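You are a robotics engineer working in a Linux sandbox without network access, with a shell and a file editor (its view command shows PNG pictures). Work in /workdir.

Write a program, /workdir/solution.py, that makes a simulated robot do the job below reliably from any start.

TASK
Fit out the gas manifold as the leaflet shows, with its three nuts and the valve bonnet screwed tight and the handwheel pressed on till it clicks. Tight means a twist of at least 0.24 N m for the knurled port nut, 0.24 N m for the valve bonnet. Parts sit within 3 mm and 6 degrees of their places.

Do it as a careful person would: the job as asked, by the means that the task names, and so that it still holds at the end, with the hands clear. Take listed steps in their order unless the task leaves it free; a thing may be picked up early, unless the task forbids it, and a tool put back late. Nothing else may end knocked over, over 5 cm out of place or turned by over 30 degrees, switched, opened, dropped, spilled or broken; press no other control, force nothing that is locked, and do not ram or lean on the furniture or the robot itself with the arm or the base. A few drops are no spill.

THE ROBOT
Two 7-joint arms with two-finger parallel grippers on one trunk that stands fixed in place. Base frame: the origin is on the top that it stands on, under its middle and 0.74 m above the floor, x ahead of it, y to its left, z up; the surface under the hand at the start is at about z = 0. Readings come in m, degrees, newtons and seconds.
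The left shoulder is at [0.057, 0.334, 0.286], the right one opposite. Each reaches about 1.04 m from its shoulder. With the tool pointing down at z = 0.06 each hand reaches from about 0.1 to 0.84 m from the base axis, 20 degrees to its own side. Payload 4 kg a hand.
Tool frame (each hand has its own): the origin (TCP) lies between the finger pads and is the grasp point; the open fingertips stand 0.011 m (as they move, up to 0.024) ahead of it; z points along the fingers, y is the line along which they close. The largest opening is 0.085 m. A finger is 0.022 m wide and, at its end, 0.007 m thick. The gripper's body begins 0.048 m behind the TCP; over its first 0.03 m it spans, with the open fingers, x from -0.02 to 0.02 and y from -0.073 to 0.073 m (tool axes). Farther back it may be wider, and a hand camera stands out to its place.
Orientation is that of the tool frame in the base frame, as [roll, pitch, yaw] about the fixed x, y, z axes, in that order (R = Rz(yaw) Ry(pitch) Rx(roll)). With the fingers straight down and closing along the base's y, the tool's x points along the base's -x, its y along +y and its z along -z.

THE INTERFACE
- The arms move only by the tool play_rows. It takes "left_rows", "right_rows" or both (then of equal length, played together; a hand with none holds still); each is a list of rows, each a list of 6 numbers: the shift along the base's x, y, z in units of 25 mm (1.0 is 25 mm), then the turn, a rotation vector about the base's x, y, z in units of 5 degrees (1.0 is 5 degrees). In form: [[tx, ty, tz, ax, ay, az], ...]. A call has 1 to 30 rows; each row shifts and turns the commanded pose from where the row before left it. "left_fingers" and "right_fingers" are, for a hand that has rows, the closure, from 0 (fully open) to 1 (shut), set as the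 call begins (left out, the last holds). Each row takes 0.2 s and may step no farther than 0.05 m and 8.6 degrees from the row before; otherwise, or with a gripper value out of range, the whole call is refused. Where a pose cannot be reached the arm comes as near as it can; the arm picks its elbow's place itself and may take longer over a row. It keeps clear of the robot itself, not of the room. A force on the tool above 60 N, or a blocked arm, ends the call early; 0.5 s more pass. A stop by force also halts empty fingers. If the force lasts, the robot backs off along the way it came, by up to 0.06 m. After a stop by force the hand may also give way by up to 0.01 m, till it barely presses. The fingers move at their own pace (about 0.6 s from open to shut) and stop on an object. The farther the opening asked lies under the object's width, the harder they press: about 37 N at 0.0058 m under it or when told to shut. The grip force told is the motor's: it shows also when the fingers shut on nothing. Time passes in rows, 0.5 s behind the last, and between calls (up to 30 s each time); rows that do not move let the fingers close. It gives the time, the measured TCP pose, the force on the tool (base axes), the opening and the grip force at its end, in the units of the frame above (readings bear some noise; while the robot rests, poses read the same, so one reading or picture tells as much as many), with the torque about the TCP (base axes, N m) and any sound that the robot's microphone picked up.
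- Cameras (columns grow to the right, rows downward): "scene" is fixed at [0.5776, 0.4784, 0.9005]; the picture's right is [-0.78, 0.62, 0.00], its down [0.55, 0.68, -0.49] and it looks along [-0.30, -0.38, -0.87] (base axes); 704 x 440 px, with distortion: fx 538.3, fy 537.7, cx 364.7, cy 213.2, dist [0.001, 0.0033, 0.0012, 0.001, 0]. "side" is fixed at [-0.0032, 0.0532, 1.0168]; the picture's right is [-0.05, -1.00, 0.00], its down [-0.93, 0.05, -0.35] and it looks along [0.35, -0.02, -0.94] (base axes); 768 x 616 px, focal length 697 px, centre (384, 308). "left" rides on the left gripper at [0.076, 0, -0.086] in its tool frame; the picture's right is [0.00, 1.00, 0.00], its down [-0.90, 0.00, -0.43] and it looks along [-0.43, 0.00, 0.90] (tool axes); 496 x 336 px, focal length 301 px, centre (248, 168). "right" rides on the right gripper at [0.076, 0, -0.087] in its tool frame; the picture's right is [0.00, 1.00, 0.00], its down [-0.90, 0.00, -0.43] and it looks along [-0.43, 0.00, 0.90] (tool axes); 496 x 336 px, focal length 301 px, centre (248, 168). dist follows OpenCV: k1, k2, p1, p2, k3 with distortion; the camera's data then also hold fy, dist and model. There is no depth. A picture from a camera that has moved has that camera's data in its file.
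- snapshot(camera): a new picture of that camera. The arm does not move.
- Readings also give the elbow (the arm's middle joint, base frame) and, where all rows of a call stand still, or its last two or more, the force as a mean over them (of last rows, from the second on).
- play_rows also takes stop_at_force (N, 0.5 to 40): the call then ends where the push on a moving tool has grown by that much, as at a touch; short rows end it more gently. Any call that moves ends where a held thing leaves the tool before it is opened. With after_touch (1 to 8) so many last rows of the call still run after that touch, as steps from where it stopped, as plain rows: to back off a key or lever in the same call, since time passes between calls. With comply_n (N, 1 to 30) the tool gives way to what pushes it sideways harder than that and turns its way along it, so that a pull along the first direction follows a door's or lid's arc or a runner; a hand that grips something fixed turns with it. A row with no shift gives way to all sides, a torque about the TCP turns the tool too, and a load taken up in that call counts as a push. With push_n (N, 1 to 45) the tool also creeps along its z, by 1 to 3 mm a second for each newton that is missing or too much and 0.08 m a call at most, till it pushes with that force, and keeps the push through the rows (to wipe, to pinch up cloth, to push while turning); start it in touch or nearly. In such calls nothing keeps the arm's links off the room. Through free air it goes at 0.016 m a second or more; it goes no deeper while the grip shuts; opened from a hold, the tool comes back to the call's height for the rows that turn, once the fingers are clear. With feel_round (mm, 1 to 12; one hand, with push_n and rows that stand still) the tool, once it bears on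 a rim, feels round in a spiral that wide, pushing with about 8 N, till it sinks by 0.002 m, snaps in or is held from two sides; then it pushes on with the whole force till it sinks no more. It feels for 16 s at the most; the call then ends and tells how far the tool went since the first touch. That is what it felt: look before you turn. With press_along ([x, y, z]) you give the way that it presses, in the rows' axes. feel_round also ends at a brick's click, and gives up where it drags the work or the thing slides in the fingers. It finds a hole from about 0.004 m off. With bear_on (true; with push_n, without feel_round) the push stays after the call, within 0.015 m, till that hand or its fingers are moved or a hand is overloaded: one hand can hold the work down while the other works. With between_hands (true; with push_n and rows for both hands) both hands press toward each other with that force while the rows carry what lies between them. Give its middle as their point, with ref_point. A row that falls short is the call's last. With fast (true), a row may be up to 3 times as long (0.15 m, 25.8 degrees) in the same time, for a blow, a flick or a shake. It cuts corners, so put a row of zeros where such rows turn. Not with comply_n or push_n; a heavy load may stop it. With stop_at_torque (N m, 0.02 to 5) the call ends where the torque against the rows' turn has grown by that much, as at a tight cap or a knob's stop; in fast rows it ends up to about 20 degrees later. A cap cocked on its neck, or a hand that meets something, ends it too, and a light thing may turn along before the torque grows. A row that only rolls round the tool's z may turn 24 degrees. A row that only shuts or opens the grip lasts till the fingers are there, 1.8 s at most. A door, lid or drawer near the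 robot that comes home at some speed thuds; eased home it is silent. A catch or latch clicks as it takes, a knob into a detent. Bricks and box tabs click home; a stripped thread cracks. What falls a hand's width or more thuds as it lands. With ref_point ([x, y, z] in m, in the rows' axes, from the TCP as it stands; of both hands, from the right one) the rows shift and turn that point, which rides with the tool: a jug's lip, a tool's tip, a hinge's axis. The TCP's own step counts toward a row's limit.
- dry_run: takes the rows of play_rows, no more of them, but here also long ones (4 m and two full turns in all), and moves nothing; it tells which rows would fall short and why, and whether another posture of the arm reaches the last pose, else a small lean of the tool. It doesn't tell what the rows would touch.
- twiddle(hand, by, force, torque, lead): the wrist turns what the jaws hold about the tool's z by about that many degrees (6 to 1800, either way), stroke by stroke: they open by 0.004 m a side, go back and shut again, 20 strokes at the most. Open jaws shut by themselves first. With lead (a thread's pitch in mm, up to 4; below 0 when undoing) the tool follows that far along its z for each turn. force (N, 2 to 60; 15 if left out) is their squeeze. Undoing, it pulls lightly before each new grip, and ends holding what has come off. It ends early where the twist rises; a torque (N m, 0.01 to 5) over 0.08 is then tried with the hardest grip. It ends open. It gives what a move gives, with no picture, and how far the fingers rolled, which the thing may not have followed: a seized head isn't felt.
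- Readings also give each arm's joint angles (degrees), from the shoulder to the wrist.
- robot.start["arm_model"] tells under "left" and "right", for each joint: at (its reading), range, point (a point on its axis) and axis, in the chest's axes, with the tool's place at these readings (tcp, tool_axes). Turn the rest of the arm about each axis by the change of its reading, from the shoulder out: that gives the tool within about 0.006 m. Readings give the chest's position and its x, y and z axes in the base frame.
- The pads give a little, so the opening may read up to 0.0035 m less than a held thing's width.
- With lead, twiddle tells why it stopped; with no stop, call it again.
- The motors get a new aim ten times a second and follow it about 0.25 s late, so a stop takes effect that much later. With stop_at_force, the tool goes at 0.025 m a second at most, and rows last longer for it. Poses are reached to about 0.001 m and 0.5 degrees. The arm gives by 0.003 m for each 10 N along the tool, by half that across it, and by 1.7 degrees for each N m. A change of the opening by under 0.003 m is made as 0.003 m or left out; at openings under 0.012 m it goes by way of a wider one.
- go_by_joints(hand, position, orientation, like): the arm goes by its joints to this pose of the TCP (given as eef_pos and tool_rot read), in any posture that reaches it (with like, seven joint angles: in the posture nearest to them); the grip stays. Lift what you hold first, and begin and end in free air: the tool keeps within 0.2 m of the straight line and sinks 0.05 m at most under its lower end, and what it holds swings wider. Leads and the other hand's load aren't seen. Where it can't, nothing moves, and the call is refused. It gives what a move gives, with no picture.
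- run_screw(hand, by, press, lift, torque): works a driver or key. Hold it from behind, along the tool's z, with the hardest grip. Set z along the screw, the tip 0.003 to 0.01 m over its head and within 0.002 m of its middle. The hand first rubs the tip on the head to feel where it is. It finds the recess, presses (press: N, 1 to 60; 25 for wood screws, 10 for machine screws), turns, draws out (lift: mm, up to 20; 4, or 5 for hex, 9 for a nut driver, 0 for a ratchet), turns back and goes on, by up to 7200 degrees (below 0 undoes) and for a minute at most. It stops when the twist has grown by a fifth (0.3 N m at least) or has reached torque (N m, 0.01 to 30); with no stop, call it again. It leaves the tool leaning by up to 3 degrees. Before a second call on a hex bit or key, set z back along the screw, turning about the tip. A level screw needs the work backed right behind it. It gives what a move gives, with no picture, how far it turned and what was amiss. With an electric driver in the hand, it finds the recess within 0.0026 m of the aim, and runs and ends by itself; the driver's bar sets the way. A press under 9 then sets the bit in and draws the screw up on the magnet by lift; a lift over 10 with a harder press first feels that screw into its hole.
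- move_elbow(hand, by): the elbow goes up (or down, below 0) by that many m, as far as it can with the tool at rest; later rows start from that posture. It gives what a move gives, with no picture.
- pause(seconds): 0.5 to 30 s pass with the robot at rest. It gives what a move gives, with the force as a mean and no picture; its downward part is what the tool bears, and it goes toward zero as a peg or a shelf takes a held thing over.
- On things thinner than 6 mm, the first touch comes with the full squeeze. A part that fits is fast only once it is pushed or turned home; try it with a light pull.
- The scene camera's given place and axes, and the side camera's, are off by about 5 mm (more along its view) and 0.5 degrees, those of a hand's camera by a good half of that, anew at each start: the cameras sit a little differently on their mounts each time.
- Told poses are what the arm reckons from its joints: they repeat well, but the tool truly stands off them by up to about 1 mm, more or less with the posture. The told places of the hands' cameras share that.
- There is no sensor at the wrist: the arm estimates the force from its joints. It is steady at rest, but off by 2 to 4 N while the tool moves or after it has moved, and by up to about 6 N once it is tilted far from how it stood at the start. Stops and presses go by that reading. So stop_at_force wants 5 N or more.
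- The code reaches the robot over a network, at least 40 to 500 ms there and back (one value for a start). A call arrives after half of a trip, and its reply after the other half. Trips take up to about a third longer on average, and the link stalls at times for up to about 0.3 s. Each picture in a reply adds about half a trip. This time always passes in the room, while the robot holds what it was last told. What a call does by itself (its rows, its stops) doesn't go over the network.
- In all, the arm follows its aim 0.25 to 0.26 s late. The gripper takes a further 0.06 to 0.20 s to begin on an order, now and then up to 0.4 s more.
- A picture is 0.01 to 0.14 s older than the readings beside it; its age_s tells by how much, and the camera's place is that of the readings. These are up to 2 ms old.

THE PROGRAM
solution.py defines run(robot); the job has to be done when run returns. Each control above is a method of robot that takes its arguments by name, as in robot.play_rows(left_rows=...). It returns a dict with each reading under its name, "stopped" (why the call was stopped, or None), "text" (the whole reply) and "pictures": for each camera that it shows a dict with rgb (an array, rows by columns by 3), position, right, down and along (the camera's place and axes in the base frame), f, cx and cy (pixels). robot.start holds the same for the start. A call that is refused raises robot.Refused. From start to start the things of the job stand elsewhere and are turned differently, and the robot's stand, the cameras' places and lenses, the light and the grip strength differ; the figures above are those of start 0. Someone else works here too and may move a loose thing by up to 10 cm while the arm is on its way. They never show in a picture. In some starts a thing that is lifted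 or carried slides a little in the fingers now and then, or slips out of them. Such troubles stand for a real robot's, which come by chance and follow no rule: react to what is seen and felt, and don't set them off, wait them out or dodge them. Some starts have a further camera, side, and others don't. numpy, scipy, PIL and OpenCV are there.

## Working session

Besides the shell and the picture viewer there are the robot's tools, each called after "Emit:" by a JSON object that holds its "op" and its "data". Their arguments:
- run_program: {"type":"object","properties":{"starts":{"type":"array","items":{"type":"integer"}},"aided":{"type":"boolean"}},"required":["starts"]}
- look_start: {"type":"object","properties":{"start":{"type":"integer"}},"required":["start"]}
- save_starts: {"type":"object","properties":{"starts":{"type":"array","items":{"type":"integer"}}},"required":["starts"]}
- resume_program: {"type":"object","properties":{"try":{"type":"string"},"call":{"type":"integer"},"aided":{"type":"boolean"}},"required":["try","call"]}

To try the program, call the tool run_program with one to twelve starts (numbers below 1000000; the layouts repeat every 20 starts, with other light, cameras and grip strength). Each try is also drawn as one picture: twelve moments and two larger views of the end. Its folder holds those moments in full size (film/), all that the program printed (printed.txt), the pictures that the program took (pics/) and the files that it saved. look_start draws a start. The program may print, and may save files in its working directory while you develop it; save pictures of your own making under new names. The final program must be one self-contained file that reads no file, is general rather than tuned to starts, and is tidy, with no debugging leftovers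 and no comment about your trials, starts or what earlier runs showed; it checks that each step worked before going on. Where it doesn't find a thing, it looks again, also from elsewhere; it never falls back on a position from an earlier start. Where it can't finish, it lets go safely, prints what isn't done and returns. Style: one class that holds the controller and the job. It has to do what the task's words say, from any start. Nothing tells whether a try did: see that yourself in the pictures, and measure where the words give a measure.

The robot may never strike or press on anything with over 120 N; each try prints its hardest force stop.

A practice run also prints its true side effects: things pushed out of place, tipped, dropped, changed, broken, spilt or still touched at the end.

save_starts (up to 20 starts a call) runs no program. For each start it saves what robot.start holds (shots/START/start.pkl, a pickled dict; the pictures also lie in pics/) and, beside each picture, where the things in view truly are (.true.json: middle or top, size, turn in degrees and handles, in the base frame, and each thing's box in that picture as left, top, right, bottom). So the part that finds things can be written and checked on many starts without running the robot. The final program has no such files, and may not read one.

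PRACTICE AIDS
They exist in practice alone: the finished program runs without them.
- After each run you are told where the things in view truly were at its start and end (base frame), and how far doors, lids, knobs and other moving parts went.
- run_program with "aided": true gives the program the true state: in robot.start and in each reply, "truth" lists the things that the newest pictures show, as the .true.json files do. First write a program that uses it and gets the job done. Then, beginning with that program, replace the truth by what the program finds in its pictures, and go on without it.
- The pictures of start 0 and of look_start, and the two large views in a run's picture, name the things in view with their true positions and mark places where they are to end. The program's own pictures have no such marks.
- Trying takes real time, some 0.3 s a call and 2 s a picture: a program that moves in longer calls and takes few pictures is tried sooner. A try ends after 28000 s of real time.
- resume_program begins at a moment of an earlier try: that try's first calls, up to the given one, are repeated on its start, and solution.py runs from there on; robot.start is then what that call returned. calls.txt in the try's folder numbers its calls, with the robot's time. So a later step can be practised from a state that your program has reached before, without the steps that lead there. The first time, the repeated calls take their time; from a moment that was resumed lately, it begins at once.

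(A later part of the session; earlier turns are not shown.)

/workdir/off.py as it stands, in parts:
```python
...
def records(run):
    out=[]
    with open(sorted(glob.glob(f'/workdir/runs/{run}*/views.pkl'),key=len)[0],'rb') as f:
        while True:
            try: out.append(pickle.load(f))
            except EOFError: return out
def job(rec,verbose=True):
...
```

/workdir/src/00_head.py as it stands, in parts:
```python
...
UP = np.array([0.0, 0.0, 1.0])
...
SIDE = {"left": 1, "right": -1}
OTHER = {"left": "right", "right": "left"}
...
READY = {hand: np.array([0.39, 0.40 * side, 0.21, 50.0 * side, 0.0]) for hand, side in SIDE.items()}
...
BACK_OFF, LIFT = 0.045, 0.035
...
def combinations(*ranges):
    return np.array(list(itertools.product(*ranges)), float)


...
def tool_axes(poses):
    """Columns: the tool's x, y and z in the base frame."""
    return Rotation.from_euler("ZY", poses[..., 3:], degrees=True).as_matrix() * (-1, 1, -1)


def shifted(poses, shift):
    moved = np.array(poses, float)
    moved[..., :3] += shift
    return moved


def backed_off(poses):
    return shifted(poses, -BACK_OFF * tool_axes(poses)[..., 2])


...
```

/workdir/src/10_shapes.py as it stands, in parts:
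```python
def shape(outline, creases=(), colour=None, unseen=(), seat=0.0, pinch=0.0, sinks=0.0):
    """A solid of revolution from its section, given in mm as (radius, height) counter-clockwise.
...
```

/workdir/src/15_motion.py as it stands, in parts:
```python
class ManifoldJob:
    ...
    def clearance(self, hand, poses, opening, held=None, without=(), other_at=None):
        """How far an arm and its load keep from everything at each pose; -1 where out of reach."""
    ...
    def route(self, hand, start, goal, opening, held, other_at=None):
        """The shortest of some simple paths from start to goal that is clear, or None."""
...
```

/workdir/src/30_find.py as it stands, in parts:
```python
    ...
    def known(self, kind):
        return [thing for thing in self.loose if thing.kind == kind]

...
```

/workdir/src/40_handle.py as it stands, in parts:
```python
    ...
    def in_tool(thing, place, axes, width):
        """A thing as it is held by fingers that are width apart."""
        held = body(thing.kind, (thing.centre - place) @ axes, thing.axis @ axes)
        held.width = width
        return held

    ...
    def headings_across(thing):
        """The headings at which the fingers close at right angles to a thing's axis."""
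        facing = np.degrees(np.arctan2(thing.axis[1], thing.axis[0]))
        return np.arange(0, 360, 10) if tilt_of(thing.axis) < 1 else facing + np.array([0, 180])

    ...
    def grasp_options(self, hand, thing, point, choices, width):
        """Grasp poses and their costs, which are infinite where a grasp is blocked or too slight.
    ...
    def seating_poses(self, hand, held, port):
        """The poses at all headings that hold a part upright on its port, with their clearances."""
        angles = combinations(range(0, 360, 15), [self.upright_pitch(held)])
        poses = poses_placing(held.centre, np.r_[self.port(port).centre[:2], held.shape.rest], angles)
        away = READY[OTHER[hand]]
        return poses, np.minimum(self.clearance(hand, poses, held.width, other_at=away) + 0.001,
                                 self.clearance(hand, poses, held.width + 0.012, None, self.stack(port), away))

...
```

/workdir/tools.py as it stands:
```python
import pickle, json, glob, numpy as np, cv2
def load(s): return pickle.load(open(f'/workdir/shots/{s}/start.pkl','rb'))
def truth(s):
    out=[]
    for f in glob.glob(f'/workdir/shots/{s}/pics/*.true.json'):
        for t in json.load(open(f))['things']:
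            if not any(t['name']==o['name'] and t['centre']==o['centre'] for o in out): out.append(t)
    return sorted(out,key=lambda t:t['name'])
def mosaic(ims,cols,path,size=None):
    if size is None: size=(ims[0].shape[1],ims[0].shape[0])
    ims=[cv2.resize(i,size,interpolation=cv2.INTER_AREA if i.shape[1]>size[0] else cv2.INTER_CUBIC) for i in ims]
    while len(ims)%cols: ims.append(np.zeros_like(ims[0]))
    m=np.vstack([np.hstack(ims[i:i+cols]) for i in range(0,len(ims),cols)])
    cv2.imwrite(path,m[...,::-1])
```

```bash
cd /workdir && cat src/50_job.py; cat dev.py build.py off.py seg.sh ed.py pics.py t10.py
```

```text
    # ------------------------------------------------------------------ fitting

    def bring_to(self, hand, port):
        """Carry the held part to just above what it goes on; gives the pose that would seat it."""
        stack, held = self.stack(port), self.held[hand]
        guide = max(stack, key=lambda thing: thing.centre[2] + thing.shape.top)
        entry = guide.centre + guide.shape.top * UP
        rise = entry[2] - held.shape.foot - held.shape.rest
        seated, gaps = self.seating_poses(hand, held, port)
        back = -tool_axes(seated)[..., 0] * (1, 1, 0)
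        for share in (0.3, 0.6, 1.0):
            aside = shifted(seated, (rise + 0.018) * UP + 0.04 * share * back)
            gaps = np.minimum(gaps, self.clearance(hand, aside, held.width, held) - 0.002)
        cost = self.effort(hand, aside) - 400 * np.minimum(gaps, 0.012)
        if not any(gaps[index] > 0 and self.travel(hand, aside[index]) for index in cost.argsort()[:6]):
            raise RuntimeError(f"there is no way to the {port} port")
        view = self.snap(hand)
        seen = self.measure_held(hand, view)
        found = self.relocate([view], guide, 0.002, [*(t for t in stack if t is not guide), seen])
        self.log("  guide", guide.kind, found.centre - guide.centre, found.score)  # DEV
        if found.score > FAIR_SCORE:
            entry = entry + found.centre - guide.centre
        self.take_up_pose(hand)
        above = poses_placing(held.centre + held.shape.foot * held.axis, entry + 0.004 * UP,
                              np.r_[self.aim[hand][3], self.upright_pitch(held)])
        self.go(hand, np.r_[above[:2], max(above[2], self.aim[hand][2]), above[3:]], above, step=0.012)
        self.line_up(hand, above[:3])
        self.log("  above", self.position(hand) - above[:3], self.check_line(hand, port))  # DEV
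        return shifted(above, -(rise + 0.004) * UP)

    def insert(self, hand, port):
        """Lower the held part into its place and let go of it."""
        kind = self.held[hand].kind
        for _ in range(3):
            seated = self.bring_to(hand, port)
            start = self.aim[hand]
            if self.lower(hand, seated):
                break
            self.go(hand, np.r_[self.aim[hand][:2], start[2] + 0.008, start[3:]], step=0.008)
        else:
            raise RuntimeError(f"the {kind} does not go into place at the {port} port")
        left = self.let_go(hand)
        self.fitted[port].append(body(kind, np.r_[left.centre[:2], left.shape.rest]))

    def lower(self, hand, seated):
        """Go down to the pose that seats the held part, feeling for the way; True once there."""
        def short():
            return self.position(hand)[2] - seated[2]

        kind = self.held[hand].kind
        if kind == "ring":
            self.touch_down(hand, self.lowest(hand) - PORT_TOP - 0.001)
            self.line_up(hand, seated[:3])
            self.log("  down", self.check_line(hand, None))  # DEV
            return True
        self.touch_down(hand, short() + 0.002)
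        self.log("  down", short(), self.reading[hand + "_wrist_force"], self.check_line(hand, None))  # DEV
        self.check_hold(hand)
        if short() > 0.003:
            self.feel_round(hand)
            self.touch_down(hand, max(short(), 0) + 0.002)
            self.log("  felt", short(), self.check_line(hand, None))  # DEV
        return short() < 0.003

    def feel_round(self, hand):
        self.command("play_rows", **{hand + "_rows": [STILL] * 3}, push_n=10.0, feel_round=4.0,
                     press_along=[0.0, 0.0, -1.0])
        self.log("  feel", str(self.reading["stopped"])[:80])  # DEV
        self.take_up_pose(hand)
        self.check_hold(hand)

    def press_on(self, hand, thing):
        """Push the handwheel down its stem with the shut fingertips, and listen for the click."""
        above = np.r_[thing.centre[:2], thing.centre[2] + thing.shape.top + tip_reach(0.0) + 0.01,
                      self.aim[hand][3], 0]
        self.set_fingers(hand, 0.0)
        if not self.travel(hand, above):
            raise RuntimeError("there is no way to the handwheel")
        self.touch_down(hand, 0.036, 34.0)
        thing.clicked = any(sound in self.reading["text"] for sound in ("snap", "click"))
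        self.go(hand, shifted(above, 0.02 * UP), step=0.012)

    def screw_tight(self, hand, thing):
        """Run a nut or the bonnet down its thread and tighten it with a measured twist."""
        form, width = thing.shape, 2 * thing.shape.radius
        pose = np.r_[thing.centre[:2], form.seat + form.foot - 0.002 + tip_reach(width), 0, 0]
        pose[3] = SIDE[hand] * posture(hand, pose)[0][6] + STROKE / 2
        self.set_fingers(hand, width + 0.012)
        if not self.travel(hand, shifted(pose, BACK_OFF * UP)):
            raise RuntimeError(f"there is no way to the {thing.kind}")
        pose[3] = self.aim[hand][3]
        self.go(hand, shifted(pose, (thing.centre[2] - form.seat) * UP), step=0.004, stop_at_force=8.0)
        twist = 0.0
        for _ in range(9):
            if thing.centre[2] > form.seat:
                self.stroke(hand, thing, pose)
            else:
                twist = self.tighten(hand, thing, pose)
                if twist >= TIGHT:
                    break
                if twist < TIGHT * 0.6:
                    self.stroke(hand, thing, pose)
        self.go(hand, shifted(self.aim[hand], BACK_OFF * UP), step=0.012)
        if twist < TIGHT:
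            raise RuntimeError(f"the {thing.kind} does not get tight")

    def roll_to(self, hand, heading):
        return self.play(hand, [np.r_[self.aim[hand][:3], heading, self.aim[hand][4]]], turn=22.0)

    def stroke(self, hand, thing, pose):
        """Turn a threaded part by one full roll of the wrist, in a light grip that slips at the end."""
        form, width = thing.shape, 2 * thing.shape.radius
        self.roll_to(hand, pose[3])
        self.go(hand, shifted(pose, (thing.centre[2] - form.seat) * UP))
        self.line_up(hand, pose[:3])
        self.set_fingers(hand, width - 0.002)
        self.roll_to(hand, pose[3] - STROKE)
        self.log("  stroke", self.position(hand), self.reading[hand + "_wrist_force"], self.reading[hand + "_torque"][2], self.reading[hand + "_grip_force"], self.reading[hand + "_joint angles"], self.check_line(hand, None, thing))  # DEV
        self.set_fingers(hand, width + 0.012)
        thing.centre[2] = max(form.seat, thing.centre[2] - (form.rest - form.seat) * STROKE / THREAD_TURN)

    def tighten(self, hand, thing, pose):
        """A slow turn with the hardest grip, which slips at a safe twist; gives the twist reached."""
        def twists(steps):
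            for _ in range(steps):
                self.play(hand, [self.aim[hand] - (0, 0, 0, 5, 0)])
                yield self.reading[hand + "_torque"][2]

        width = 2 * thing.shape.radius
        self.roll_to(hand, pose[3] - STROKE + 70)
        self.line_up(hand, pose[:3])
        free = list(twists(3))
        self.set_fingers(hand, width - 0.008)
        gripped = list(twists(8))
        self.set_fingers(hand, width + 0.012)
        self.log("  tighten", free, gripped, self.check_line(hand, None, thing))  # DEV
        return np.mean(sorted(gripped)[-3:]) - np.mean(free)

    def verify(self, hand, port):
        """Look at the part last put on a port; True if it sits upright in its place."""
        *beneath, thing = self.stack(port)
        kind, slants, shift_limit, tilt_limit = thing.kind, (20, 35), 0.0025, 6.0
        if kind == "ring":  # its outline merges with its mirror image in the bore
            kind, slants, shift_limit, tilt_limit = "ring's hole", (12, 20), 0.0035, 13.0
        expected = body(kind, np.r_[beneath[0].centre[:2], thing.shape.seat])
        self.set_fingers(hand, FULL_OPENING)
        views = []
        for slant in slants:
            views.append(self.look(hand, expected.centre + thing.shape.top * UP / 2, 0.17, slant, views))
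        shifts = grid(0.002, 0.0005, np.arange(-4, 8) * 0.001)
        shift = self.best_shift(views, [expected], shifts, beneath)[0]
        found = self.refine(views, body(kind, expected.centre + shift), 0.002, 0.6 * tilt_limit, beneath)
        miss = found.centre - expected.centre
        self.log("verify", thing.kind, port, miss, tilt_of(found.axis), found.score, self.check(found))  # DEV
        if found.score < 0.28 or np.linalg.norm(miss) > shift_limit or tilt_of(found.axis) > tilt_limit:
            return False
        thing.centre = expected.centre
        return True

    def square_up(self, hand, port):
        """Close the fingers on the part last put on a port, from two sides in turn, to centre it.

        Gives whether the fingers met the part there.
        """
        seat, *_, thing = self.stack(port)
        width = 2 * thing.shape.radius
        tips = max(thing.centre[2] + thing.shape.pinch, PORT_TOP + 0.001)
        pose = np.r_[seat.centre[:2], tips + tip_reach(width), self.aim[hand][3], 0]
        for _ in range(2):
            self.set_fingers(hand, width + 0.016)
            roll = posture(hand, pose)[0][6]
            pose[3] += SIDE[hand] * np.copysign(90, roll)
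            if not self.travel(hand, shifted(pose, BACK_OFF * UP)):
                raise RuntimeError(f"there is no way to the {port} port")
            self.touch_down(hand, self.position(hand)[2] - pose[2])
            self.line_up(hand, pose[:3])
            self.set_fingers(hand, width - 0.003)
            met = self.opening(hand) > width - 0.0015
            self.log("  square up", met, self.opening(hand), self.position(hand) - pose[:3], self.check_line(hand, None, thing))  # DEV
            if met and thing.kind != "ring":
                self.touch_down(hand, 0.004)
            self.set_fingers(hand, width + 0.016)
            self.go(hand, shifted(self.aim[hand], BACK_OFF * UP), step=0.012)
        return met

    def fit(self, kind, port):
        """Carry out one step of the leaflet, or go on with it where it was left."""
        stack = self.fitted[port]
        if not stack or stack[-1].kind != kind:
            self.insert(self.fetch(kind, port), port)
        hand, thing = self.in_use, stack[-1]
        for _ in range(3):
            if kind in THREADED:
                self.screw_tight(hand, thing)
            if kind == "handwheel" and not thing.clicked:
                self.press_on(hand, thing)
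            if self.verify(hand, port) and (thing.clicked or kind != "handwheel"):
                return
            if not self.square_up(hand, port):
                self.last_seen[kind] = stack.pop().centre
                break
        raise RuntimeError(f"the {kind} does not sit right at the {port} port")

    def recover(self):
        """After a failed step: bring both hands into free air and put down what is held."""
        for hand in SIDE:
            if self.clearance(hand, self.aim[hand][None], self.opening(hand), self.held[hand])[0] < 0.01:
                self.play(hand, [shifted(self.aim[hand], 0.04 * UP)], step=0.004, stop_at_force=15.0)
        with contextlib.suppress(RuntimeError):
            self.empty_hands()

    def attempt(self, step, *arguments, tries=5):
        for left in reversed(range(tries)):
            try:
                return step(*arguments)
            except RuntimeError as trouble:
                self.log("TROUBLE", trouble)  # DEV
                self.recover()
                if not left:
                    raise

    def prepare(self):
        for hand in SIDE:
            self.make_ready(hand)
        self.find_manifold()
        frames = [self.calibrate(hand) for hand in SIDE]
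        self.kit_origin, self.kit_yaw = (np.mean(values, axis=0) for values in zip(*frames))

    def take_inventory(self):
        self.read_stores()
        self.survey(SCATTERED, self.kit_point((-0.2, 0.45, 0)))

    def run(self):
        try:
            self.attempt(self.prepare, tries=2)
            self.attempt(self.take_inventory, tries=2)
            while self.to_do:
                self.log("STEP", self.to_do[0])  # DEV
                self.attempt(self.fit, *self.to_do[0])
                self.to_do.pop(0)
        except RuntimeError as trouble:
            print(f"Stopped: {trouble}.")
            print("Not done:", ", ".join(f"{kind} at {port}" for kind, port in self.to_do))
        else:
            print("The manifold is fitted out.")
        for hand in SIDE:
            with contextlib.suppress(RuntimeError):
                self.attempt(self.park, hand, tries=2)


def run(robot):
    ManifoldJob(robot).run()


# ---- development wrapper: logs only, the truth is never given to the job
import pickle, time, traceback, re as _re
np.set_printoptions(precision=4, suppress=True, linewidth=250)
_NAMES = {"ring's hole": 'ring', 'ring': 'ring', 'ferrule': 'ferrule', 'copper pipe': 'copper', 'ceramic tube': 'ceramic', 'blanking rod': 'rod', 'nut': 'nut', 'poppet': 'poppet', 'bonnet': 'bonnet', 'handwheel': 'handwheel', 'port': 'manifold', 'vent': 'manifold'}
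class _Spy:
    def __init__(s, robot):
        s.r = robot; s.start = robot.start if 'left_eef_pos' in robot.start else robot.pause(seconds=0.5); s.Refused = robot.Refused; s.truth = robot.start.get('truth') or []; s.n = 0; s.t = 0; s.tn = 0
    def __getattr__(s, name):
        def call(**k):
            s.n += 1
            r = getattr(s.r, name)(**k)
            s.t = r.get('time', s.t)
            if r.get('truth'): s.truth = r['truth']; s.tn = s.n
            heard = [l for l in r['text'].split('\n') if 'heard' in l]
            if r['stopped'] or heard:
                with open('log.txt', 'a') as f: print(f'   [{s.n} {name}]', str(r['stopped'])[:110], heard, file=f)
            return r
        return call
def _log(self, *a):
    if a[0] == 'STEP':
        with open('states.pkl', 'ab') as f: pickle.dump((self.robot.n, {k: v for k, v in self.__dict__.items() if k not in ('robot', 'reading', 'prepare', 'take_inventory')}), f)
    t = ' '.join(str(x) for x in a)
    t = _re.sub(r'np\.(float|int)\d+\(([^)]*)\)', r'\2', t)
    t = _re.sub(r'(\d\.\d{4})\d+', r'\1', t)
    with open('log.txt', 'a') as f: print(f'{self.robot.n} p{len(_VIEWS)} {self.robot.t:.0f}s', _re.sub(' +', ' ', t), file=f)
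_VIEWS = []
def _keep(self, view, picture):
    ok, png = cv2.imencode('.jpg', picture['rgb'], [cv2.IMWRITE_JPEG_QUALITY, 97, cv2.IMWRITE_JPEG_SAMPLING_FACTOR, cv2.IMWRITE_JPEG_SAMPLING_FACTOR_444])
    _VIEWS.append(1)
    with open('views.pkl', 'ab') as f:
        pickle.dump(dict(n=self.robot.n, hand=view.hand, pic={k: v for k, v in picture.items() if k != 'rgb'}, jpg=png, opening=view.opening, tcp=view.tcp, truth=self.robot.truth,
            state=dict(mount=self.mount, white=self.white, kit_origin=self.kit_origin, kit_yaw=self.kit_yaw, aim=self.aim,
                 loose=[(t.kind, t.centre, t.axis, t.stand and (t.stand.kind, t.stand.centre), t.score) for t in self.loose], fitted={p: [(t.kind, t.centre) for t in v] for p, v in self.fitted.items()},
                 held={h: v and (v.kind, v.centre, v.axis, v.width) for h, v in self.held.items()})), f)
def _near(self, kind, p):
    c = [t for t in self.robot.truth if _NAMES[kind] in t['name']]
    return min(c, key=lambda t: np.linalg.norm(np.array(t['centre']) - p)) if c else None
def _check(self, thing):
    t = _near(self, thing.kind, thing.centre)
    return '' if t is None else f"| TRUE {t['centre']} tilt {t.get('tilt')} err {((thing.centre - t['centre']) * 1000).round(1)}"
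def _check_held(self, hand):
    t = _near(self, self.held[hand].kind, self.position(hand))
    return '' if t is None else f"| TRUE held {(t['centre'] - self.position(hand)) @ self.orientation(hand)} tilt {t.get('tilt')} age {self.robot.n - self.robot.tn}"
def _check_line(self, hand, port, thing=None):
    t = _near(self, (thing or self.held[hand]).kind, self.position(hand))
    return '' if t is None else f"| TRUE {t['centre']} tilt {t.get('tilt')} yaw {t['yaw']} age {self.robot.n - self.robot.tn}"
ManifoldJob.log, ManifoldJob.keep, ManifoldJob.check, ManifoldJob.check_held, ManifoldJob.check_line = _log, _keep, _check, _check_held, _check_line
def run(robot):
    job = ManifoldJob(_Spy(robot))
    if '_STATE' in globals():
        job.robot.n, state = pickle.loads(_STATE); job.__dict__.update(state)
        job.prepare = job.take_inventory = lambda: None
        job.reading = job.robot.pause(seconds=0.5)
        for t in job.loose + sum(job.fitted.values(), []): t.shape = SHAPES[t.kind]
        for k, v in ManifoldJob(job.robot).__dict__.items(): job.__dict__.setdefault(k, v)
    try: job.run()
    except Exception:
        job.log(traceback.format_exc()); raise
    job.log('END cpu', time.process_time())
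import sys,glob
src=''.join(open(f).read() for f in sorted(glob.glob('/workdir/src/*.py')))
if len(sys.argv)>1 and sys.argv[1]=='final':
    src=''.join(l for l in src.splitlines(True) if not l.rstrip().endswith('# DEV'))
else:
    src+=open('/workdir/dev.py').read()
    if len(sys.argv)>1 and sys.argv[1]=='resume':
        import pickle
        with open(glob.glob(f'/workdir/runs/{sys.argv[2]}*/states.pkl')[0],'rb') as f:
            while True:
                st=pickle.load(f)
                if st[0]==int(sys.argv[3]): break
        src+=f'_STATE={pickle.dumps(st)!r}\n'
    elif len(sys.argv)>1: src+=open(sys.argv[1]).read()
compile(src,'solution.py','exec')
open('/workdir/solution.py','w').write(src); print(len(src.splitlines()),'lines')
from tools import *
import sys,time,types,copy
np.set_printoptions(precision=4,suppress=True,linewidth=200)
exec(compile(''.join(open(f).read() for f in sorted(glob.glob('/workdir/src/*.py'))),'joined','exec'))
ManifoldJob.log=lambda s,*a: print(*a) if s.verbose else None
for n in ('keep','check','check_held','check_line'): setattr(ManifoldJob,n,lambda s,*a:'')
def records(run):
    out=[]
    with open(sorted(glob.glob(f'/workdir/runs/{run}*/views.pkl'),key=len)[0],'rb') as f:
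        while True:
            try: out.append(pickle.load(f))
            except EOFError: return out
def job(rec,verbose=True):
    j=ManifoldJob.__new__(ManifoldJob); s=copy.deepcopy(rec['state']); j.verbose=verbose
    for k in ('mount','white','kit_origin','kit_yaw','aim'): setattr(j,k,s[k])
    j.loose=[]
    for k,c,a,st,sc in s['loose']:
        j.loose.append(body(k,c,a,st and body(*st))); j.loose[-1].score=sc
    j.fitted={p:[body(*t) for t in v] for p,v in s['fitted'].items()}
    j.held={}
    for h,v in s['held'].items():
        j.held[h]=v and body(*v[:3])
        if v: j.held[h].width=v[3]
    j.reading={h+'_opening':rec['opening'] if h==rec['hand'] else 0.085 for h in SIDE}; j.last_seen={}; j.to_do=list(STEPS)
    return j
def view(j,rec):
    pic=dict(rec['pic'],rgb=cv2.imdecode(rec['jpg'],1))
    tcp=np.array(pic['position'])-np.array([pic[k] for k in ('right','down','along')]).T@CAMERA_AXES@CAMERA_PLACE
    j.robot=types.SimpleNamespace(snapshot=lambda camera:{'pictures':{camera:pic}}); j.reading[rec['hand']+'_eef_pos']=rec.get('tcp',tcp); j.reading[rec['hand']+'_opening']=rec['opening']
    return j.snap(rec['hand'])
def overlay(j,view,things,size=80,k=4,centre=None):
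    u,v=j.project(view,things[0].centre if centre is None else centre); u,v=int(u),int(v)
    im=cv2.getRectSubPix(np.clip(view.raw,0,255).astype(np.uint8),(size+1,size+1),(u,v)); im=cv2.resize(im,None,fx=k,fy=k,interpolation=cv2.INTER_CUBIC)
    for t in things:
        P,_,_,o=j.contour(t,view.place); s=j.in_sight(view,P)
        for q,oo in zip(j.project(view,P[s]),o[s]):
            x,y=((q-(u,v)+size/2+0.5)*k-0.5).round().astype(int)
            if 0<=x<im.shape[1]-1 and 0<=y<im.shape[0]-1: im[y:y+2,x:x+2]=(255,0,255) if oo else (0,255,255)
    return im
def full(j,view,things=(),boxes=(),text=''):
    im=np.clip(view.raw,0,255).astype(np.uint8).copy()
    P=[j.contour(t,view.place)[0] for t in things]
    for b in boxes:
        lo,hi=np.array(b); c=np.array([[lo[0],lo[1]],[lo[0],hi[1]],[hi[0],hi[1]],[hi[0],lo[1]],[lo[0],lo[1]]])
        P+=[j.kit_point(np.c_[np.linspace(c[i],c[i+1],90),np.full(90,hi[2])]) for i in range(4)]
    for p in P:
        for x,y in j.project(view,p[j.in_sight(view,p,1)]).round().astype(int): im[y,x]=(255,0,255)
    cv2.putText(im,str(text),(4,16),0,0.55,(255,255,0),2)
    return im
def rectify(j,view,c,half=0.02,n=320):
    g=np.linspace(-half,half,n); P=np.stack(np.meshgrid(g,g,indexing='ij')+(np.zeros((n,n)),),-1)+c
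    return cv2.remap(view.raw,j.project(view,P).astype(np.float32),None,cv2.INTER_CUBIC)
#!/bin/bash
# seg.sh RUN FROM TO [width]
awk -v a=$2 -v b=$3 '{n=$1; if ($1 ~ /^\[/) n=substr($1,2)} n+0>=a && n+0<=b' runs/$1/log.txt | grep -v " steel \| resolve \| elbow \|s survey \| stored \| wound \| ready " | sed 's/array//g; s/np.True_/T/; s/np.False_/F/; s/stopped in row/row/; s/the force on the tool changed by as much as was asked.*/force/; s/; the commanded pose.*//; s/ age 0//; s/\([ [(-]\)0\./\1./g' | cut -c1-${4:-200}
def sub(p,a,b):
    p='/workdir/src/'+p if p[0].isdigit() else p
    s=open(p).read(); assert s.count(a)==1,(p,a,s.count(a)); open(p,'w').write(s.replace(a,b))
def cut(p,start,end,new):
    p='/workdir/src/'+p if p[0].isdigit() else p
    s=open(p).read(); a=s.index(start); b=s.index(end,a) if end else len(s); open(p,'w').write(s[:a]+new+s[b:])
# python pics.py RUN COLS p1 p2 ... (numbers as in the log's pN)
from off import *
R=records(sys.argv[1]); ims=[]
for a in sys.argv[3:]:
    for i in (range(int(a.split('-')[0]),int(a.split('-')[1])+1) if '-' in a else [int(a)]):
        im=cv2.imdecode(R[i-1]['jpg'],1); cv2.putText(im,str(i),(4,16),0,0.55,(255,255,0),2); ims.append(im)
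c=int(sys.argv[2]); w=min(1488//c,992); mosaic(ims,c,'tmp/a.png',(w,w*336//496))
from off import *
j=job(records('018_start17')[30]); j.aim={h:READY[h].copy() for h in SIDE}
for thing in (body('poppet',[0.4981,-0.325,0.0082],[0.9921,0.0108,0.1254]),body('bonnet',[0.5231,-0.4048,0.0165],[0.5597,0.554,-0.6163]),body('handwheel',[0.25,-0.3,0.0192],[0,0,-1]),body('nut',[0.25,0.2,0.0222],[0,0,-1]),body('nut',[0.47,0.2,0.0282],[1,0,0]),body('ferrule',[0.45,0.1,0.0202],[0,1,0]),body('copper pipe',[0.25,0.2,0.0163],[1,0,0]),body('copper pipe',[0.45,0.0,0.0163],[0,1,0]),body('ring',[0.25,0.2,0.0119])):
  print('=====',thing.kind)
  for step in range(4):
    j.loose=[t for t in j.loose if t.kind!=thing.kind]+[thing]; t=time.time()
    port='VENT' if thing.kind in ('poppet','bonnet','handwheel') else 'GAS'
    g=j.fitting_grasp(thing,port,20); plan=None if g else j.turning_plan(thing)
    if not g and not (plan and plan.stands): g=j.fitting_grasp(thing,port,55)
    if g or not plan: print(' ->', bool(g), round(time.time()-t,1)); break
    held=j.in_tool(thing,plan.pose[:3],tool_axes(plan.pose),plan.width); j.aim[plan.hand]=shifted(plan.pose,LIFT*UP); j.forget(thing)
    spots=j.free_spots(plan.hand,j.aim[plan.hand][:3],()); P=j.resting_poses(plan.hand,held,plan.pitch,spots[:8])
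    if not len(P): P=j.resting_poses(plan.hand,held,plan.pitch,spots[8:])
    b=j.in_base(held,P[0][:3]-0.026*UP,tool_axes(P[0])); j.aim[plan.hand]=READY[plan.hand].copy()
    ax=UP*np.sign(b.axis[2]) if plan.stands else unit(b.axis*(1,1,0)); thing=body(thing.kind,np.r_[b.centre[:2],0.01+resting_height(b.shape,tilt_of(ax))],np.abs(ax) if plan.stands else ax); print('  now',thing.centre,thing.axis,round(time.time()-t,1))
  j.forget(thing)
```

```bash
cd /workdir && ls runs | tail -12; grep -h TROUBLE runs/020_start23/log.txt | cut -c1-200; ./seg.sh 020_start23 165 200 220; echo; ./seg.sh 020_start23 280 305 260
```

```text
018_start7
019_start18
020_start21
020_start22
020_start23
020_start24
020_start26
020_start27
020_start31
020_start37
020_start38
020_start39
185 p56 361s TROUBLE there is no way to the PROBE port
229 p68 464s TROUBLE the ferrule is no longer where it was seen
292 p83 579s TROUBLE no grasp was found for the ceramic tube
298 p84 654s TROUBLE the left arm stopped short: stopped in row 3 (left hand): the arm was blocked (upper arm on something outside); the commanded pose is now the measured one
300 p84 657s TROUBLE the left arm stopped short: stopped in row 4 (left hand): the arm was blocked (upper arm on something outside); the commanded pose is now the measured one
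302 p84 661s TROUBLE the left arm stopped short: stopped in row 4 (left hand): the arm was blocked (upper arm on something outside); the commanded pose is now the measured one
304 p84 664s TROUBLE the left arm stopped short: stopped in row 4 (left hand): the arm was blocked (upper arm on something outside); the commanded pose is now the measured one
168 p52 318s verify ferrule GAS [ .0002 -.0003 .0002] 1.7794 .6196 | TRUE [.365, .1, .103] tilt 0 err [ .8 -1.2 .2]
168 p52 318s STEP ('ferrule', 'PROBE')
176 p55 331s inspected ferrule [.128 .155 .0069] 4.6770e-05 [ . -. 1.] .5747 | TRUE [.127, .155, .007] tilt 0 err [ 1. . -.1]
176 p55 331s grasp right [ .134 .1572 .0285 20. 15. ] 14.9999 15.7246
181 p56 353s  last look [ .0005 -.0009 . ] .6778 [-.0004 .0014 .0008]
184 p56 359s  gripped .0196 [-.0006 -.0008 -.0003]
185 p56 361s  lifted [-.0002 . .022 ] | TRUE held [.0015 .0013 .0218] tilt 0
185 p56 361s TROUBLE there is no way to the PROBE port
188 p57 374s  held [ .0001 -.0004 .0218] [ .2829 -.0001 -.9592] was [-.0002 . .022 ] [.61, .61, .66, .66, .55, .42, .44, .38] | TRUE held [.0015 .0008 .0221] tilt 1
200 p60 399s inspected ferrule [.2453 .1798 .0168] .0001 [-. -. 1.] .6695 | TRUE [.244, .18, .017] tilt 0 err [ 1.3 -.2 -.2]
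200 p60 399s grasp left [ .2446 .1778 .0392 70. -5. ] -4.9998 3.3708

280 p80 558s  above [-.0003 .0003 -.0004] | TRUE [.367, .101, .152] tilt 1 yaw -120.0
281 p80 562s  down -.0002 [-1.6, 1.3, 6.1] | TRUE [.366, .101, .111] tilt 2 yaw -120.0
288 p82 573s verify copper pipe GAS [ .0003 .0003 -. ] .6733 .6172 | TRUE [.365, .1, .111] tilt 0 err [ .8 -.6 -. ]
288 p82 573s STEP ('ceramic tube', 'PROBE')
292 p83 579s inspected ceramic tube [.4113 .322 .0489] 9.3116e-05 [-. -. 1.] .4350 | TRUE [.41, .322, .049] tilt 0 err [ 1.3 -. -.1]
292 p83 579s TROUBLE no grasp was found for the ceramic tube
295 p84 612s inspected ceramic tube [.4109 .3218 .0489] 7.7491e-05 [-. -. 1.] .4305 | TRUE [.41, .322, .049] tilt 0 err [ .9 -.2 -.1]
295 p84 612s turning plan {'cost': 22.125, 'hand': 'left', 'pose': ([ .4072, .3427, .0666, 100. , 50. ]), 'width': .0116, 'pitch': -35, 'stands': F} [.0001 . .0276]
   [298 play_rows] row 3 (left hand): the arm was blocked (upper arm on something outside)
298 p84 654s  play short left [ .4012 .3767 .0956 -260. 50. ] [.4046 .3707 .1309] True [] [-83.5, 45.2, -64.1, 129.5, 4.4, 22.8, 81.6]
298 p84 654s TROUBLE the left arm stopped short: row 3 (left hand): the arm was blocked (upper arm on something outside)
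   [300 play_rows] row 4 (left hand): the arm was blocked (upper arm on something outside)
300 p84 657s  play short left [ .4109 .3603 .1379 90. 45. ] [.4051 .3711 .1328] True [] [-83.4, 47.0, -64.7, 126.8, 5.9, 27.2, 83.8]
300 p84 657s TROUBLE the left arm stopped short: row 4 (left hand): the arm was blocked (upper arm on something outside)
   [302 play_rows] row 4 (left hand): the arm was blocked (upper arm on something outside)
302 p84 661s  play short left [ .4109 .3603 .1379 90. 45. ] [.405 .3807 .1362] True [] [-81.9, 45.0, -62.0, 123.6, 1.9, 32.4, 91.1]
302 p84 661s TROUBLE the left arm stopped short: row 4 (left hand): the arm was blocked (upper arm on something outside)
   [304 play_rows] row 4 (left hand): the arm was blocked (upper arm on something outside)
304 p84 664s  play short left [ .4109 .3603 .1379 90. 45. ] [.4053 .3783 .1376] True [] [-80.7, 47.3, -62.3, 120.4, 3.5, 37.3, 93.2]
304 p84 664s TROUBLE the left arm stopped short: row 4 (left hand): the arm was blocked (upper arm on something outside)
```

```bash
cd /workdir && ./seg.sh 020_start38 275 330 240; echo; ./seg.sh 020_start38 395 415 240;  echo; ./seg.sh 020_start31 68 82 240; ./seg.sh 020_start37 98 112 240
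```

```text
281 p81 595s inspected ceramic tube [.2953 .1092 .0173] 90.2133 [-.1972 -.9804 -.0037] .5562 | TRUE [.296, .109, .016] tilt 90 err [-.7 .2 1.3]
281 p81 595s turning plan {'cost': 20.0, 'hand': 'left', 'pose': ([ .2954, .1093, .041 , -101.3716, . ]), 'width': .0116, 'pitch': 0, 'stands': F} [-.0001 . .0237]
285 p82 608s  last look [ .0003 -.0007 -. ] .6345 [ .0005 -.0002 -.0002]
288 p82 614s  gripped .0009 [.001 .0001 .0036]
290 p82 618s TROUBLE the fingers missed the ceramic tube
298 p85 632s inspected ceramic tube [.3751 .0659 .0609] 18.4512 [.0426 .3136 .9486] .2712 | TRUE [.304, .108, .016] tilt 90 err [ 71.1 -42.1 44.9]
308 p88 663s inspected ceramic tube [ .3645 -.0182 .041 ] 51.2866 [-.3606 -.692 .6254] .3748 | TRUE [.304, .108, .016] tilt 90 err [ 60.5 -126.2 25. ]
308 p88 663s grasp right [ .3548 -.0369 .0736 62.4765 -25. ] 26.2866 22.4705
313 p89 682s  last look [.0018 .0002 . ] .4326 [.0004 .0012 .0007]
316 p89 688s  gripped .0056 [ .0004 -.0004 . ]
318 p89 691s TROUBLE the fingers missed the ceramic tube
327 p92 714s inspected ceramic tube [.3628 .0643 .0435] 36.7622 [-.4519 -.3924 .8011] .3273 | TRUE [.304, .108, .016] tilt 90 err [ 58.8 -43.7 27.5]

398 p118 898s inspected ceramic tube [.3626 .0643 .044 ] 36.5574 [-.4486 -.3919 .8033] .3223 | TRUE [.304, .108, .016] tilt 90 err [ 58.6 -43.7 28. ]
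403 p120 910s inspect: nothing at ceramic tube [.3383 .0787 .03 ]
410 p123 924s inspected ceramic tube [.3666 .0581 .0387] 60.3719 [-.2874 -.8204 .4944] .3664 | TRUE [.304, .108, .016] tilt 90 err [ 62.6 -49.9 22.7]
410 p123 924s TROUBLE no grasp was found for the ceramic tube

71 p31 147s inspected ring [.3594 .2592 .0209] 6.7766e-06 [. . 1.] .7859 | TRUE [.36, .26, .021] tilt 0 err [-.6 -.8 -.1]
71 p31 147s grasp left [ .3594 .2592 .0424 10. . ] -4.3109e-06 3.0063
74 p32 151s  last look [.0006 .0003 . ] .8317 [-.0002 .0006 -.0004]
77 p32 157s  gripped .014 [-.0003 .0022 .0009]
79 p32 161s TROUBLE the fingers missed the ring
82 p33 164s inspected ring [.3604 .2582 .0209] 5.9151e-06 [. . 1.] .8230 | TRUE [.36, .259, .021] tilt 4 err [ .4 -.8 -.1]
82 p33 164s grasp left [.3604 .2582 .0424 . . ] -5.7084e-06 3.0147
98 p36 197s verify ring GAS [-.0008 .0005 .0021] 4.4529 .8598 | TRUE [.364, .15, .096] tilt 13 err [-.2 .7 .1]
98 p36 197s STEP ('ring', 'PROBE')
101 p37 200s inspected ring [.309 .3153 .021 ] 9.3135e-06 [. . 1.] .7954 | TRUE [.31, .315, .021] tilt 0 err [-1. .3 -. ]
101 p37 200s grasp left [ .309 .3153 .0425 30. . ] -9.2258e-06 2.9730
104 p38 204s  last look [-.0001 .0001 . ] .7941 [-.0002 -.0004 -.0002]
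107 p38 209s  gripped .0151 [ .0014 -.0008 .0001]
109 p38 212s TROUBLE the fingers missed the ring
112 p39 215s inspected ring [.3076 .3164 .021 ] 9.5454e-06 [. . 1.] .8383 | TRUE [.309, .316, .021] tilt 2 err [-1.4 .4 -. ]
112 p39 215s grasp left [ .3076 .3164 .0425 10. . ] -5.0541e-06 3.2618
```

```bash
cd /workdir && grep -h TROUBLE runs/020_start38/log.txt | cut -c1-160; ./seg.sh 020_start38 235 281 240; grep -h "gripped" runs/020_start*/log.txt | awk '{print $5}' | sort | uniq -c | head -60 | tr '\n' ' '
```

```text
290 p82 618s TROUBLE the fingers missed the ceramic tube
318 p89 691s TROUBLE the fingers missed the ceramic tube
410 p123 924s TROUBLE no grasp was found for the ceramic tube
417 p126 940s TROUBLE no grasp was found for the ceramic tube
457 p143 1036s TROUBLE no grasp was found for the ceramic tube
238 p70 482s verify ferrule BLANK [ .0006 -.0003 -.001 ] 2.8338 .5648 | TRUE [.415, -.01, .103] tilt 3 err [-.2 -.2 -1. ]
238 p70 482s STEP ('copper pipe', 'GAS')
241 p71 488s inspected copper pipe [.4592 .2686 .0489] 5.4668e-05 [-. -. 1.] .5074 | TRUE [.46, .268, .049] tilt 0 err [-.8 .6 -.1]
241 p71 488s grasp left [ .4592 .2686 .0856 80. . ] 4.6403e-05 1.0254
244 p72 493s  last look [ .0001 -.0001 -. ] .5708 [-.0004 -.0001 .0004]
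247 p72 500s  gripped .0116 [.0007 .0006 .0002]
248 p72 502s  lifted [.0007 . .0369] | TRUE held [.0016 . .037 ] tilt 0
250 p73 504s  held [.0001 .0004 .0371] [-.0039 .0006 -1. ] was [.0007 . .0369] [.57, .57, .59, .4, .42, .32, .21, .24] | TRUE held [ .0013 -.0002 .0374] tilt 0
250 p73 504s  guide ferrule [. .0003 . ] .5803
251 p73 508s  above [ . .0002 -.0011] | TRUE [.414, .149, .151] tilt 0 yaw -95.0
252 p73 512s  down -.0003 [-.9, 2.3, 3.7] | TRUE [.415, .15, .111] tilt 0 yaw -95.0
259 p75 523s verify copper pipe GAS [-.0002 -.0001 -.0005] .2195 .5481 | TRUE [.415, .15, .111] tilt 0 err [-.8 -. -.5]
259 p75 523s STEP ('ceramic tube', 'PROBE')
262 p76 528s inspected ceramic tube [.4598 .3727 .0489] 4.9319e-05 [ . -. 1.] .3063 | TRUE [.46, .372, .049] tilt 0 err [-.2 .7 -.1]
262 p76 528s turning plan {'cost': 22.125, 'hand': 'left', 'pose': ([ .4663, .3906, .0716, 70. , 40. ]), 'width': .0116, 'pitch': -45, 'stands': F} [ .0001 -. .0296]
265 p77 562s  last look [-.0006 .0003 . ] .2675 [-.0006 .0002 .0006]
268 p77 570s  gripped .0121 [-.0002 . -.0008]
269 p77 571s  lifted [.0005 . .029 ] | TRUE held [ .0011 -.0009 .0293] tilt 1
271 p78 577s  held [ .0005 -. .029 ] [ .6428 . -.766 ] was [.0005 . .029 ] [.21, .19, .14, .1, .15, .11, .15, .1] | TRUE held [ .0009 -.0006 .0295] tilt 85
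281 p81 595s inspected ceramic tube [.2953 .1092 .0173] 90.2133 [-.1972 -.9804 -.0037] .5562 | TRUE [.296, .109, .016] tilt 90 err [-.7 .2 1.3]
281 p81 595s turning plan {'cost': 20.0, 'hand': 'left', 'pose': ([ .2954, .1093, .041 , -101.3716, . ]), 'width': .0116, 'pitch': 0, 'stands': F} [-.0001 . .0237]
      1 0.0009       1 0.0056       1 0.0108       5 0.0116       9 0.012       1 0.0121       3 0.014       1 0.0151       2 0.0191      11 0.0192       1 0.0193       2 0.0194      30 0.0196       7 0.0197       3 0.0356       6 0.036       1 0.0416       1 0.042 
```

```bash
cd /workdir && python - <<'E'
import pickle,glob,numpy as np
s=pickle.load(open(glob.glob('shots/*/start.pkl')[0],'rb'))
for h in ('left','right'):
    m=s['arm_model'][h]
    print(h,{k:v for k,v in m.items() if k!='joints'} if isinstance(m,dict) else m)
    for j in (m['joints'] if isinstance(m,dict) and 'joints' in m else []): print(j)
E
cat fk.py; ls shots; python - <<'E'
import json,glob,numpy as np
for i in range(20):
    T={}
    for f in glob.glob(f'/workdir/shots/{i}/pics/*.true.json'):
        d=json.load(open(f))
        for t in (d if isinstance(d,list) else d.get('things',[])): T[t['name']]=t
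    m=[t for n,t in T.items() if n=='manifold' or 'manifold' in n][0]
    print(i,m['centre'],m.get('yaw'),' '.join(f"{n.split()[-1][:4] if not n.split()[-1].isdigit() else n.split()[-2][:4]}({t['centre'][0]:.2f},{t['centre'][1]:.2f})" for n,t in T.items() if any(k in n for k in('ferrule','nut','poppet','bonnet','handwheel'))))
E
```

```text
left {'at': [-22.69, 15.48, -33.52, 94.6, 8.81, 72.66, 167.19], 'range': [[-175.0, 175.0], [-126.0, 126.0], [-175.0, 175.0], [2.0, 145.0], [-175.0, 175.0], [-117.0, 117.0], [-175.0, 175.0]], 'point': [[0.06, 0.33, -0.1283], [0.0579, 0.335, 0.0], [0.1073, 0.3625, 0.2028], [0.158, 0.378, 0.4065], [0.3511, 0.3286, 0.3451], [0.4497, 0.3065, 0.3134], [0.4495, 0.3062, 0.1459]], 'axis': [[0.0, 0.0, -1.0], [-0.3858, 0.9226, 0.0], [0.2463, 0.103, 0.9637], [0.1693, 0.9745, -0.1474], [0.9315, -0.2071, -0.2991], [0.2166, 0.9763, -0.0012], [-0.0014, -0.0009, -1.0]], 'slides': [False, False, False, False, False, False, False], 'tcp': [0.4493, 0.306, 0.0039], 'tool_axes': [[-1.0, -0.0051, 0.0014], [-0.0051, 1.0, -0.0009], [-0.0014, -0.0009, -1.0]]}
right {'at': [19.15, 22.65, -19.77, 77.2, 7.55, 81.39, 141.44], 'range': [[-175.0, 175.0], [-126.0, 126.0], [-175.0, 175.0], [2.0, 145.0], [-175.0, 175.0], [-117.0, 117.0], [-175.0, 175.0]], 'point': [[0.06, -0.33, -0.1283], [0.0618, -0.3351, 0.0], [0.1404, -0.3145, 0.1942], [0.2131, -0.2829, 0.3892], [0.3703, -0.1493, 0.3589], [0.452, -0.0837, 0.3432], [0.4519, -0.0835, 0.1757]], 'axis': [[0.0, 0.0, 1.0], [-0.328, 0.9447, 0.0], [-0.3638, -0.1263, -0.9229], [-0.6035, 0.7867, 0.1303], [-0.7725, -0.6173, 0.149], [-0.6242, 0.7812, 0.0003], [-0.0004, -0.0007, 1.0]], 'slides': [False, False, False, False, False, False, False], 'tcp': [0.452, -0.0834, 0.0337], 'tool_axes': [[-1.0, -0.0011, -0.0004], [-0.0011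, 1.0, 0.0007], [0.0004, 0.0007, -1.0]]}
from tools import *
from scipy.spatial.transform import Rotation as Ro
MODEL=load(0)['arm_model']
def fk(h,q):
    m=MODEL[h]; R=np.eye(3); t=np.zeros(3); pts=[]
    for a,p,ax,v in zip(m['at'],m['point'],m['axis'],q):
        p=np.array(p); pts.append(R@p+t); Q=Ro.from_rotvec(np.array(ax)/np.linalg.norm(ax)*np.radians(v-a)).as_matrix()
        t=t+R@(p-Q@p); R=R@Q
    c=np.array([0,0,0.2858])
    return R@np.array(m['tcp'])+t+c, R@np.array(m['tool_axes']).T, np.array(pts)+c
0
1
10
11
12
13
14
15
16
17
18
19
2
3
4
5
6
7
8
9
0 [0.415, 0.03, 0.054] -90.0 ferr(0.17,0.15) popp(0.33,-0.31) nut(0.28,-0.33) bonn(0.47,-0.26) hand(0.38,-0.33)Traceback (most recent call last):
  File "<stdin>", line 7, in <module>
IndexError: list index out of range
```

```bash
cd /workdir && cat > t11.py <<'E'
from off import *
for run,p,kind in (('020_start38',76,'ceramic tube'),('020_start23',83,'ceramic tube')):
    R=records(run); j=job(R[p-1]); print(j.aim, j.kit_origin, j.kit_yaw)
    thing=j.known(kind)[0]; print(thing.centre,[ (t.kind,t.centre.round(3)) for t in j.loose])
    form, width = thing.shape, 2 * thing.shape.radius
    choices = combinations(j.headings_across(thing), range(-20, 21, 5), (0.0,),(0.0, -0.0015, -0.003, -0.0045))
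    for hand in SIDE:
        poses,costs=j.grasp_options(hand,thing,thing.centre+form.pinch*thing.axis,choices,width)
        print(hand,np.isfinite(costs).sum())
        for i in (costs+np.abs(choices[:,1])).argsort()[:4]:
            if np.isfinite(costs[i]):
                pose=poses[i]; held=j.in_tool(thing,pose[:3],tool_axes(pose),width)
                seated,gaps=j.seating_poses(hand,held,'PROBE'); above=shifted(seated[gaps>0],(0.06-form.foot)*UP)
                away=READY[OTHER[hand]]
                print(pose,(gaps>0).sum(), j.route(hand,j.aim[hand],backed_off(pose),width+0.014,None,away) is not None,[j.route(hand,shifted(pose,LIFT*UP),g,width,held,away) is not None for g in above[::max(len(above)//3,1)]], j.clearance(hand,shifted(pose,LIFT*UP)[None],width,held,other_at=away))
E
python t11.py; sed -n 1,30p tools.py
```

```text
{'left': array([ 0.459 ,  0.3706,  0.1478, 60.    , 15.    ]), 'right': array([  0.39,  -0.4 ,   0.21, -50.  ,   0.  ])} [ 0.4142  0.0301 -0.0001] -0.09008212465245892
[0.4598 0.372  0.0489] [('blanking rod', array([0.46 , 0.32 , 0.049])), ('ceramic tube', array([0.46 , 0.372, 0.049])), ('nut', array([ 0.183, -0.004,  0.022])), ('nut', array([0.211, 0.106, 0.022])), ('nut', array([0.29 , 0.188, 0.022])), ('poppet', array([0.551, 0.075, 0.023])), ('bonnet', array([ 0.377, -0.239,  0.03 ])), ('poppet', array([ 0.474, -0.367,  0.023])), ('handwheel', array([ 0.546, -0.284,  0.019])), ('nut', array([ 0.546, -0.187,  0.022]))]
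left 1096
[ 0.4598  0.372   0.0856 20.      0.    ] 22 True [False, False, False, False] [-0.0028]
[  0.4598   0.372    0.0901 320.       0.    ] 22 True [False, False, False, False] [-0.0029]
[  0.4598   0.372    0.0886 320.       0.    ] 22 True [False, False, False, False] [-0.0029]
[  0.4598   0.372    0.0871 320.       0.    ] 22 True [False, False, False, False] [-0.0029]
right 0
{'left': array([  0.4223,   0.3099,   0.1622, -45.    ,   0.    ]), 'right': array([  0.3901,  -0.4003,   0.2102, -50.0003,   0.1   ])} [ 0.3651 -0.0209 -0.0001] -0.20001271426154943
[0.4113 0.3209 0.0489] [('blanking rod', array([0.411, 0.269, 0.049])), ('ceramic tube', array([0.411, 0.321, 0.049])), ('nut', array([ 0.165, -0.119,  0.022])), ('nut', array([0.237, 0.108, 0.022])), ('poppet', array([0.501, 0.025, 0.023])), ('nut', array([ 0.162, -0.248,  0.022])), ('poppet', array([ 0.466, -0.274,  0.023])), ('handwheel', array([ 0.347, -0.42 ,  0.019])), ('bonnet', array([ 0.464, -0.367,  0.03 ]))]
left 1078
[  0.4113   0.3209   0.0856 330.       0.    ] 23 True [False, False, False, False] [-0.0028]
[  0.4113   0.3209   0.0871 330.       0.    ] 23 True [False, False, False, False] [-0.0028]
[  0.4113   0.3209   0.0886 330.       0.    ] 23 True [False, False, False, False] [-0.0028]
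[  0.4113   0.3209   0.0901 330.       0.    ] 23 True [False, False, False, False] [-0.0028]
right 0
import pickle, json, glob, numpy as np, cv2
def load(s): return pickle.load(open(f'/workdir/shots/{s}/start.pkl','rb'))
def truth(s):
    out=[]
    for f in glob.glob(f'/workdir/shots/{s}/pics/*.true.json'):
        for t in json.load(open(f))['things']:
            if not any(t['name']==o['name'] and t['centre']==o['centre'] for o in out): out.append(t)
    return sorted(out,key=lambda t:t['name'])
def mosaic(ims,cols,path,size=None):
    if size is None: size=(ims[0].shape[1],ims[0].shape[0])
    ims=[cv2.resize(i,size,interpolation=cv2.INTER_AREA if i.shape[1]>size[0] else cv2.INTER_CUBIC) for i in ims]
    while len(ims)%cols: ims.append(np.zeros_like(ims[0]))
    m=np.vstack([np.hstack(ims[i:i+cols]) for i in range(0,len(ims),cols)])
    cv2.imwrite(path,m[...,::-1])
```

```bash
cd /workdir && python - <<'E'
from tools import *
for i in range(20):
    T=truth(i)
    m=[t for t in T if 'manifold' in t['name']][0]
    print(i,m['centre'][:2],' '.join(f"{t['name'][:12].replace(' ','_')}({t['centre'][0]:.2f},{t['centre'][1]:.2f},{t['centre'][2]*1000:.0f})" for t in T if any(k in t['name'] for k in('ferrule',))), '|', ' '.join(f"({t['centre'][0]:.2f},{t['centre'][1]:.2f})" for t in T if any(k in t['name'] for k in('nut','poppet','bonnet','handwheel'))))
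E
ls runs/020_start23 runs/020_start23/film; ls runs/*.png 2>/dev/null | tail -3
```

```text
0 [0.415, 0.03] brass_ferrul(0.23,0.40,17) brass_ferrul(0.32,0.40,17) brass_ferrul(0.17,0.15,7) | (0.19,-0.27) (0.25,0.10) (0.28,-0.33) (0.47,-0.26) (0.38,-0.33) (0.33,-0.31)
runs/020_start23:
calls.txt
film
film.png
log.txt
pics
printed.txt
solution.py
states.pkl
views.pkl

runs/020_start23/film:
00_0s.png
01_27s.png
02_58s.png
03_96s.png
04_127s.png
05_164s.png
06_206s.png
07_258s.png
08_322s.png
09_439s.png
10_546s.png
11_671s.pngTraceback (most recent call last):
  File "<stdin>", line 4, in <module>
IndexError: list index out of range
```

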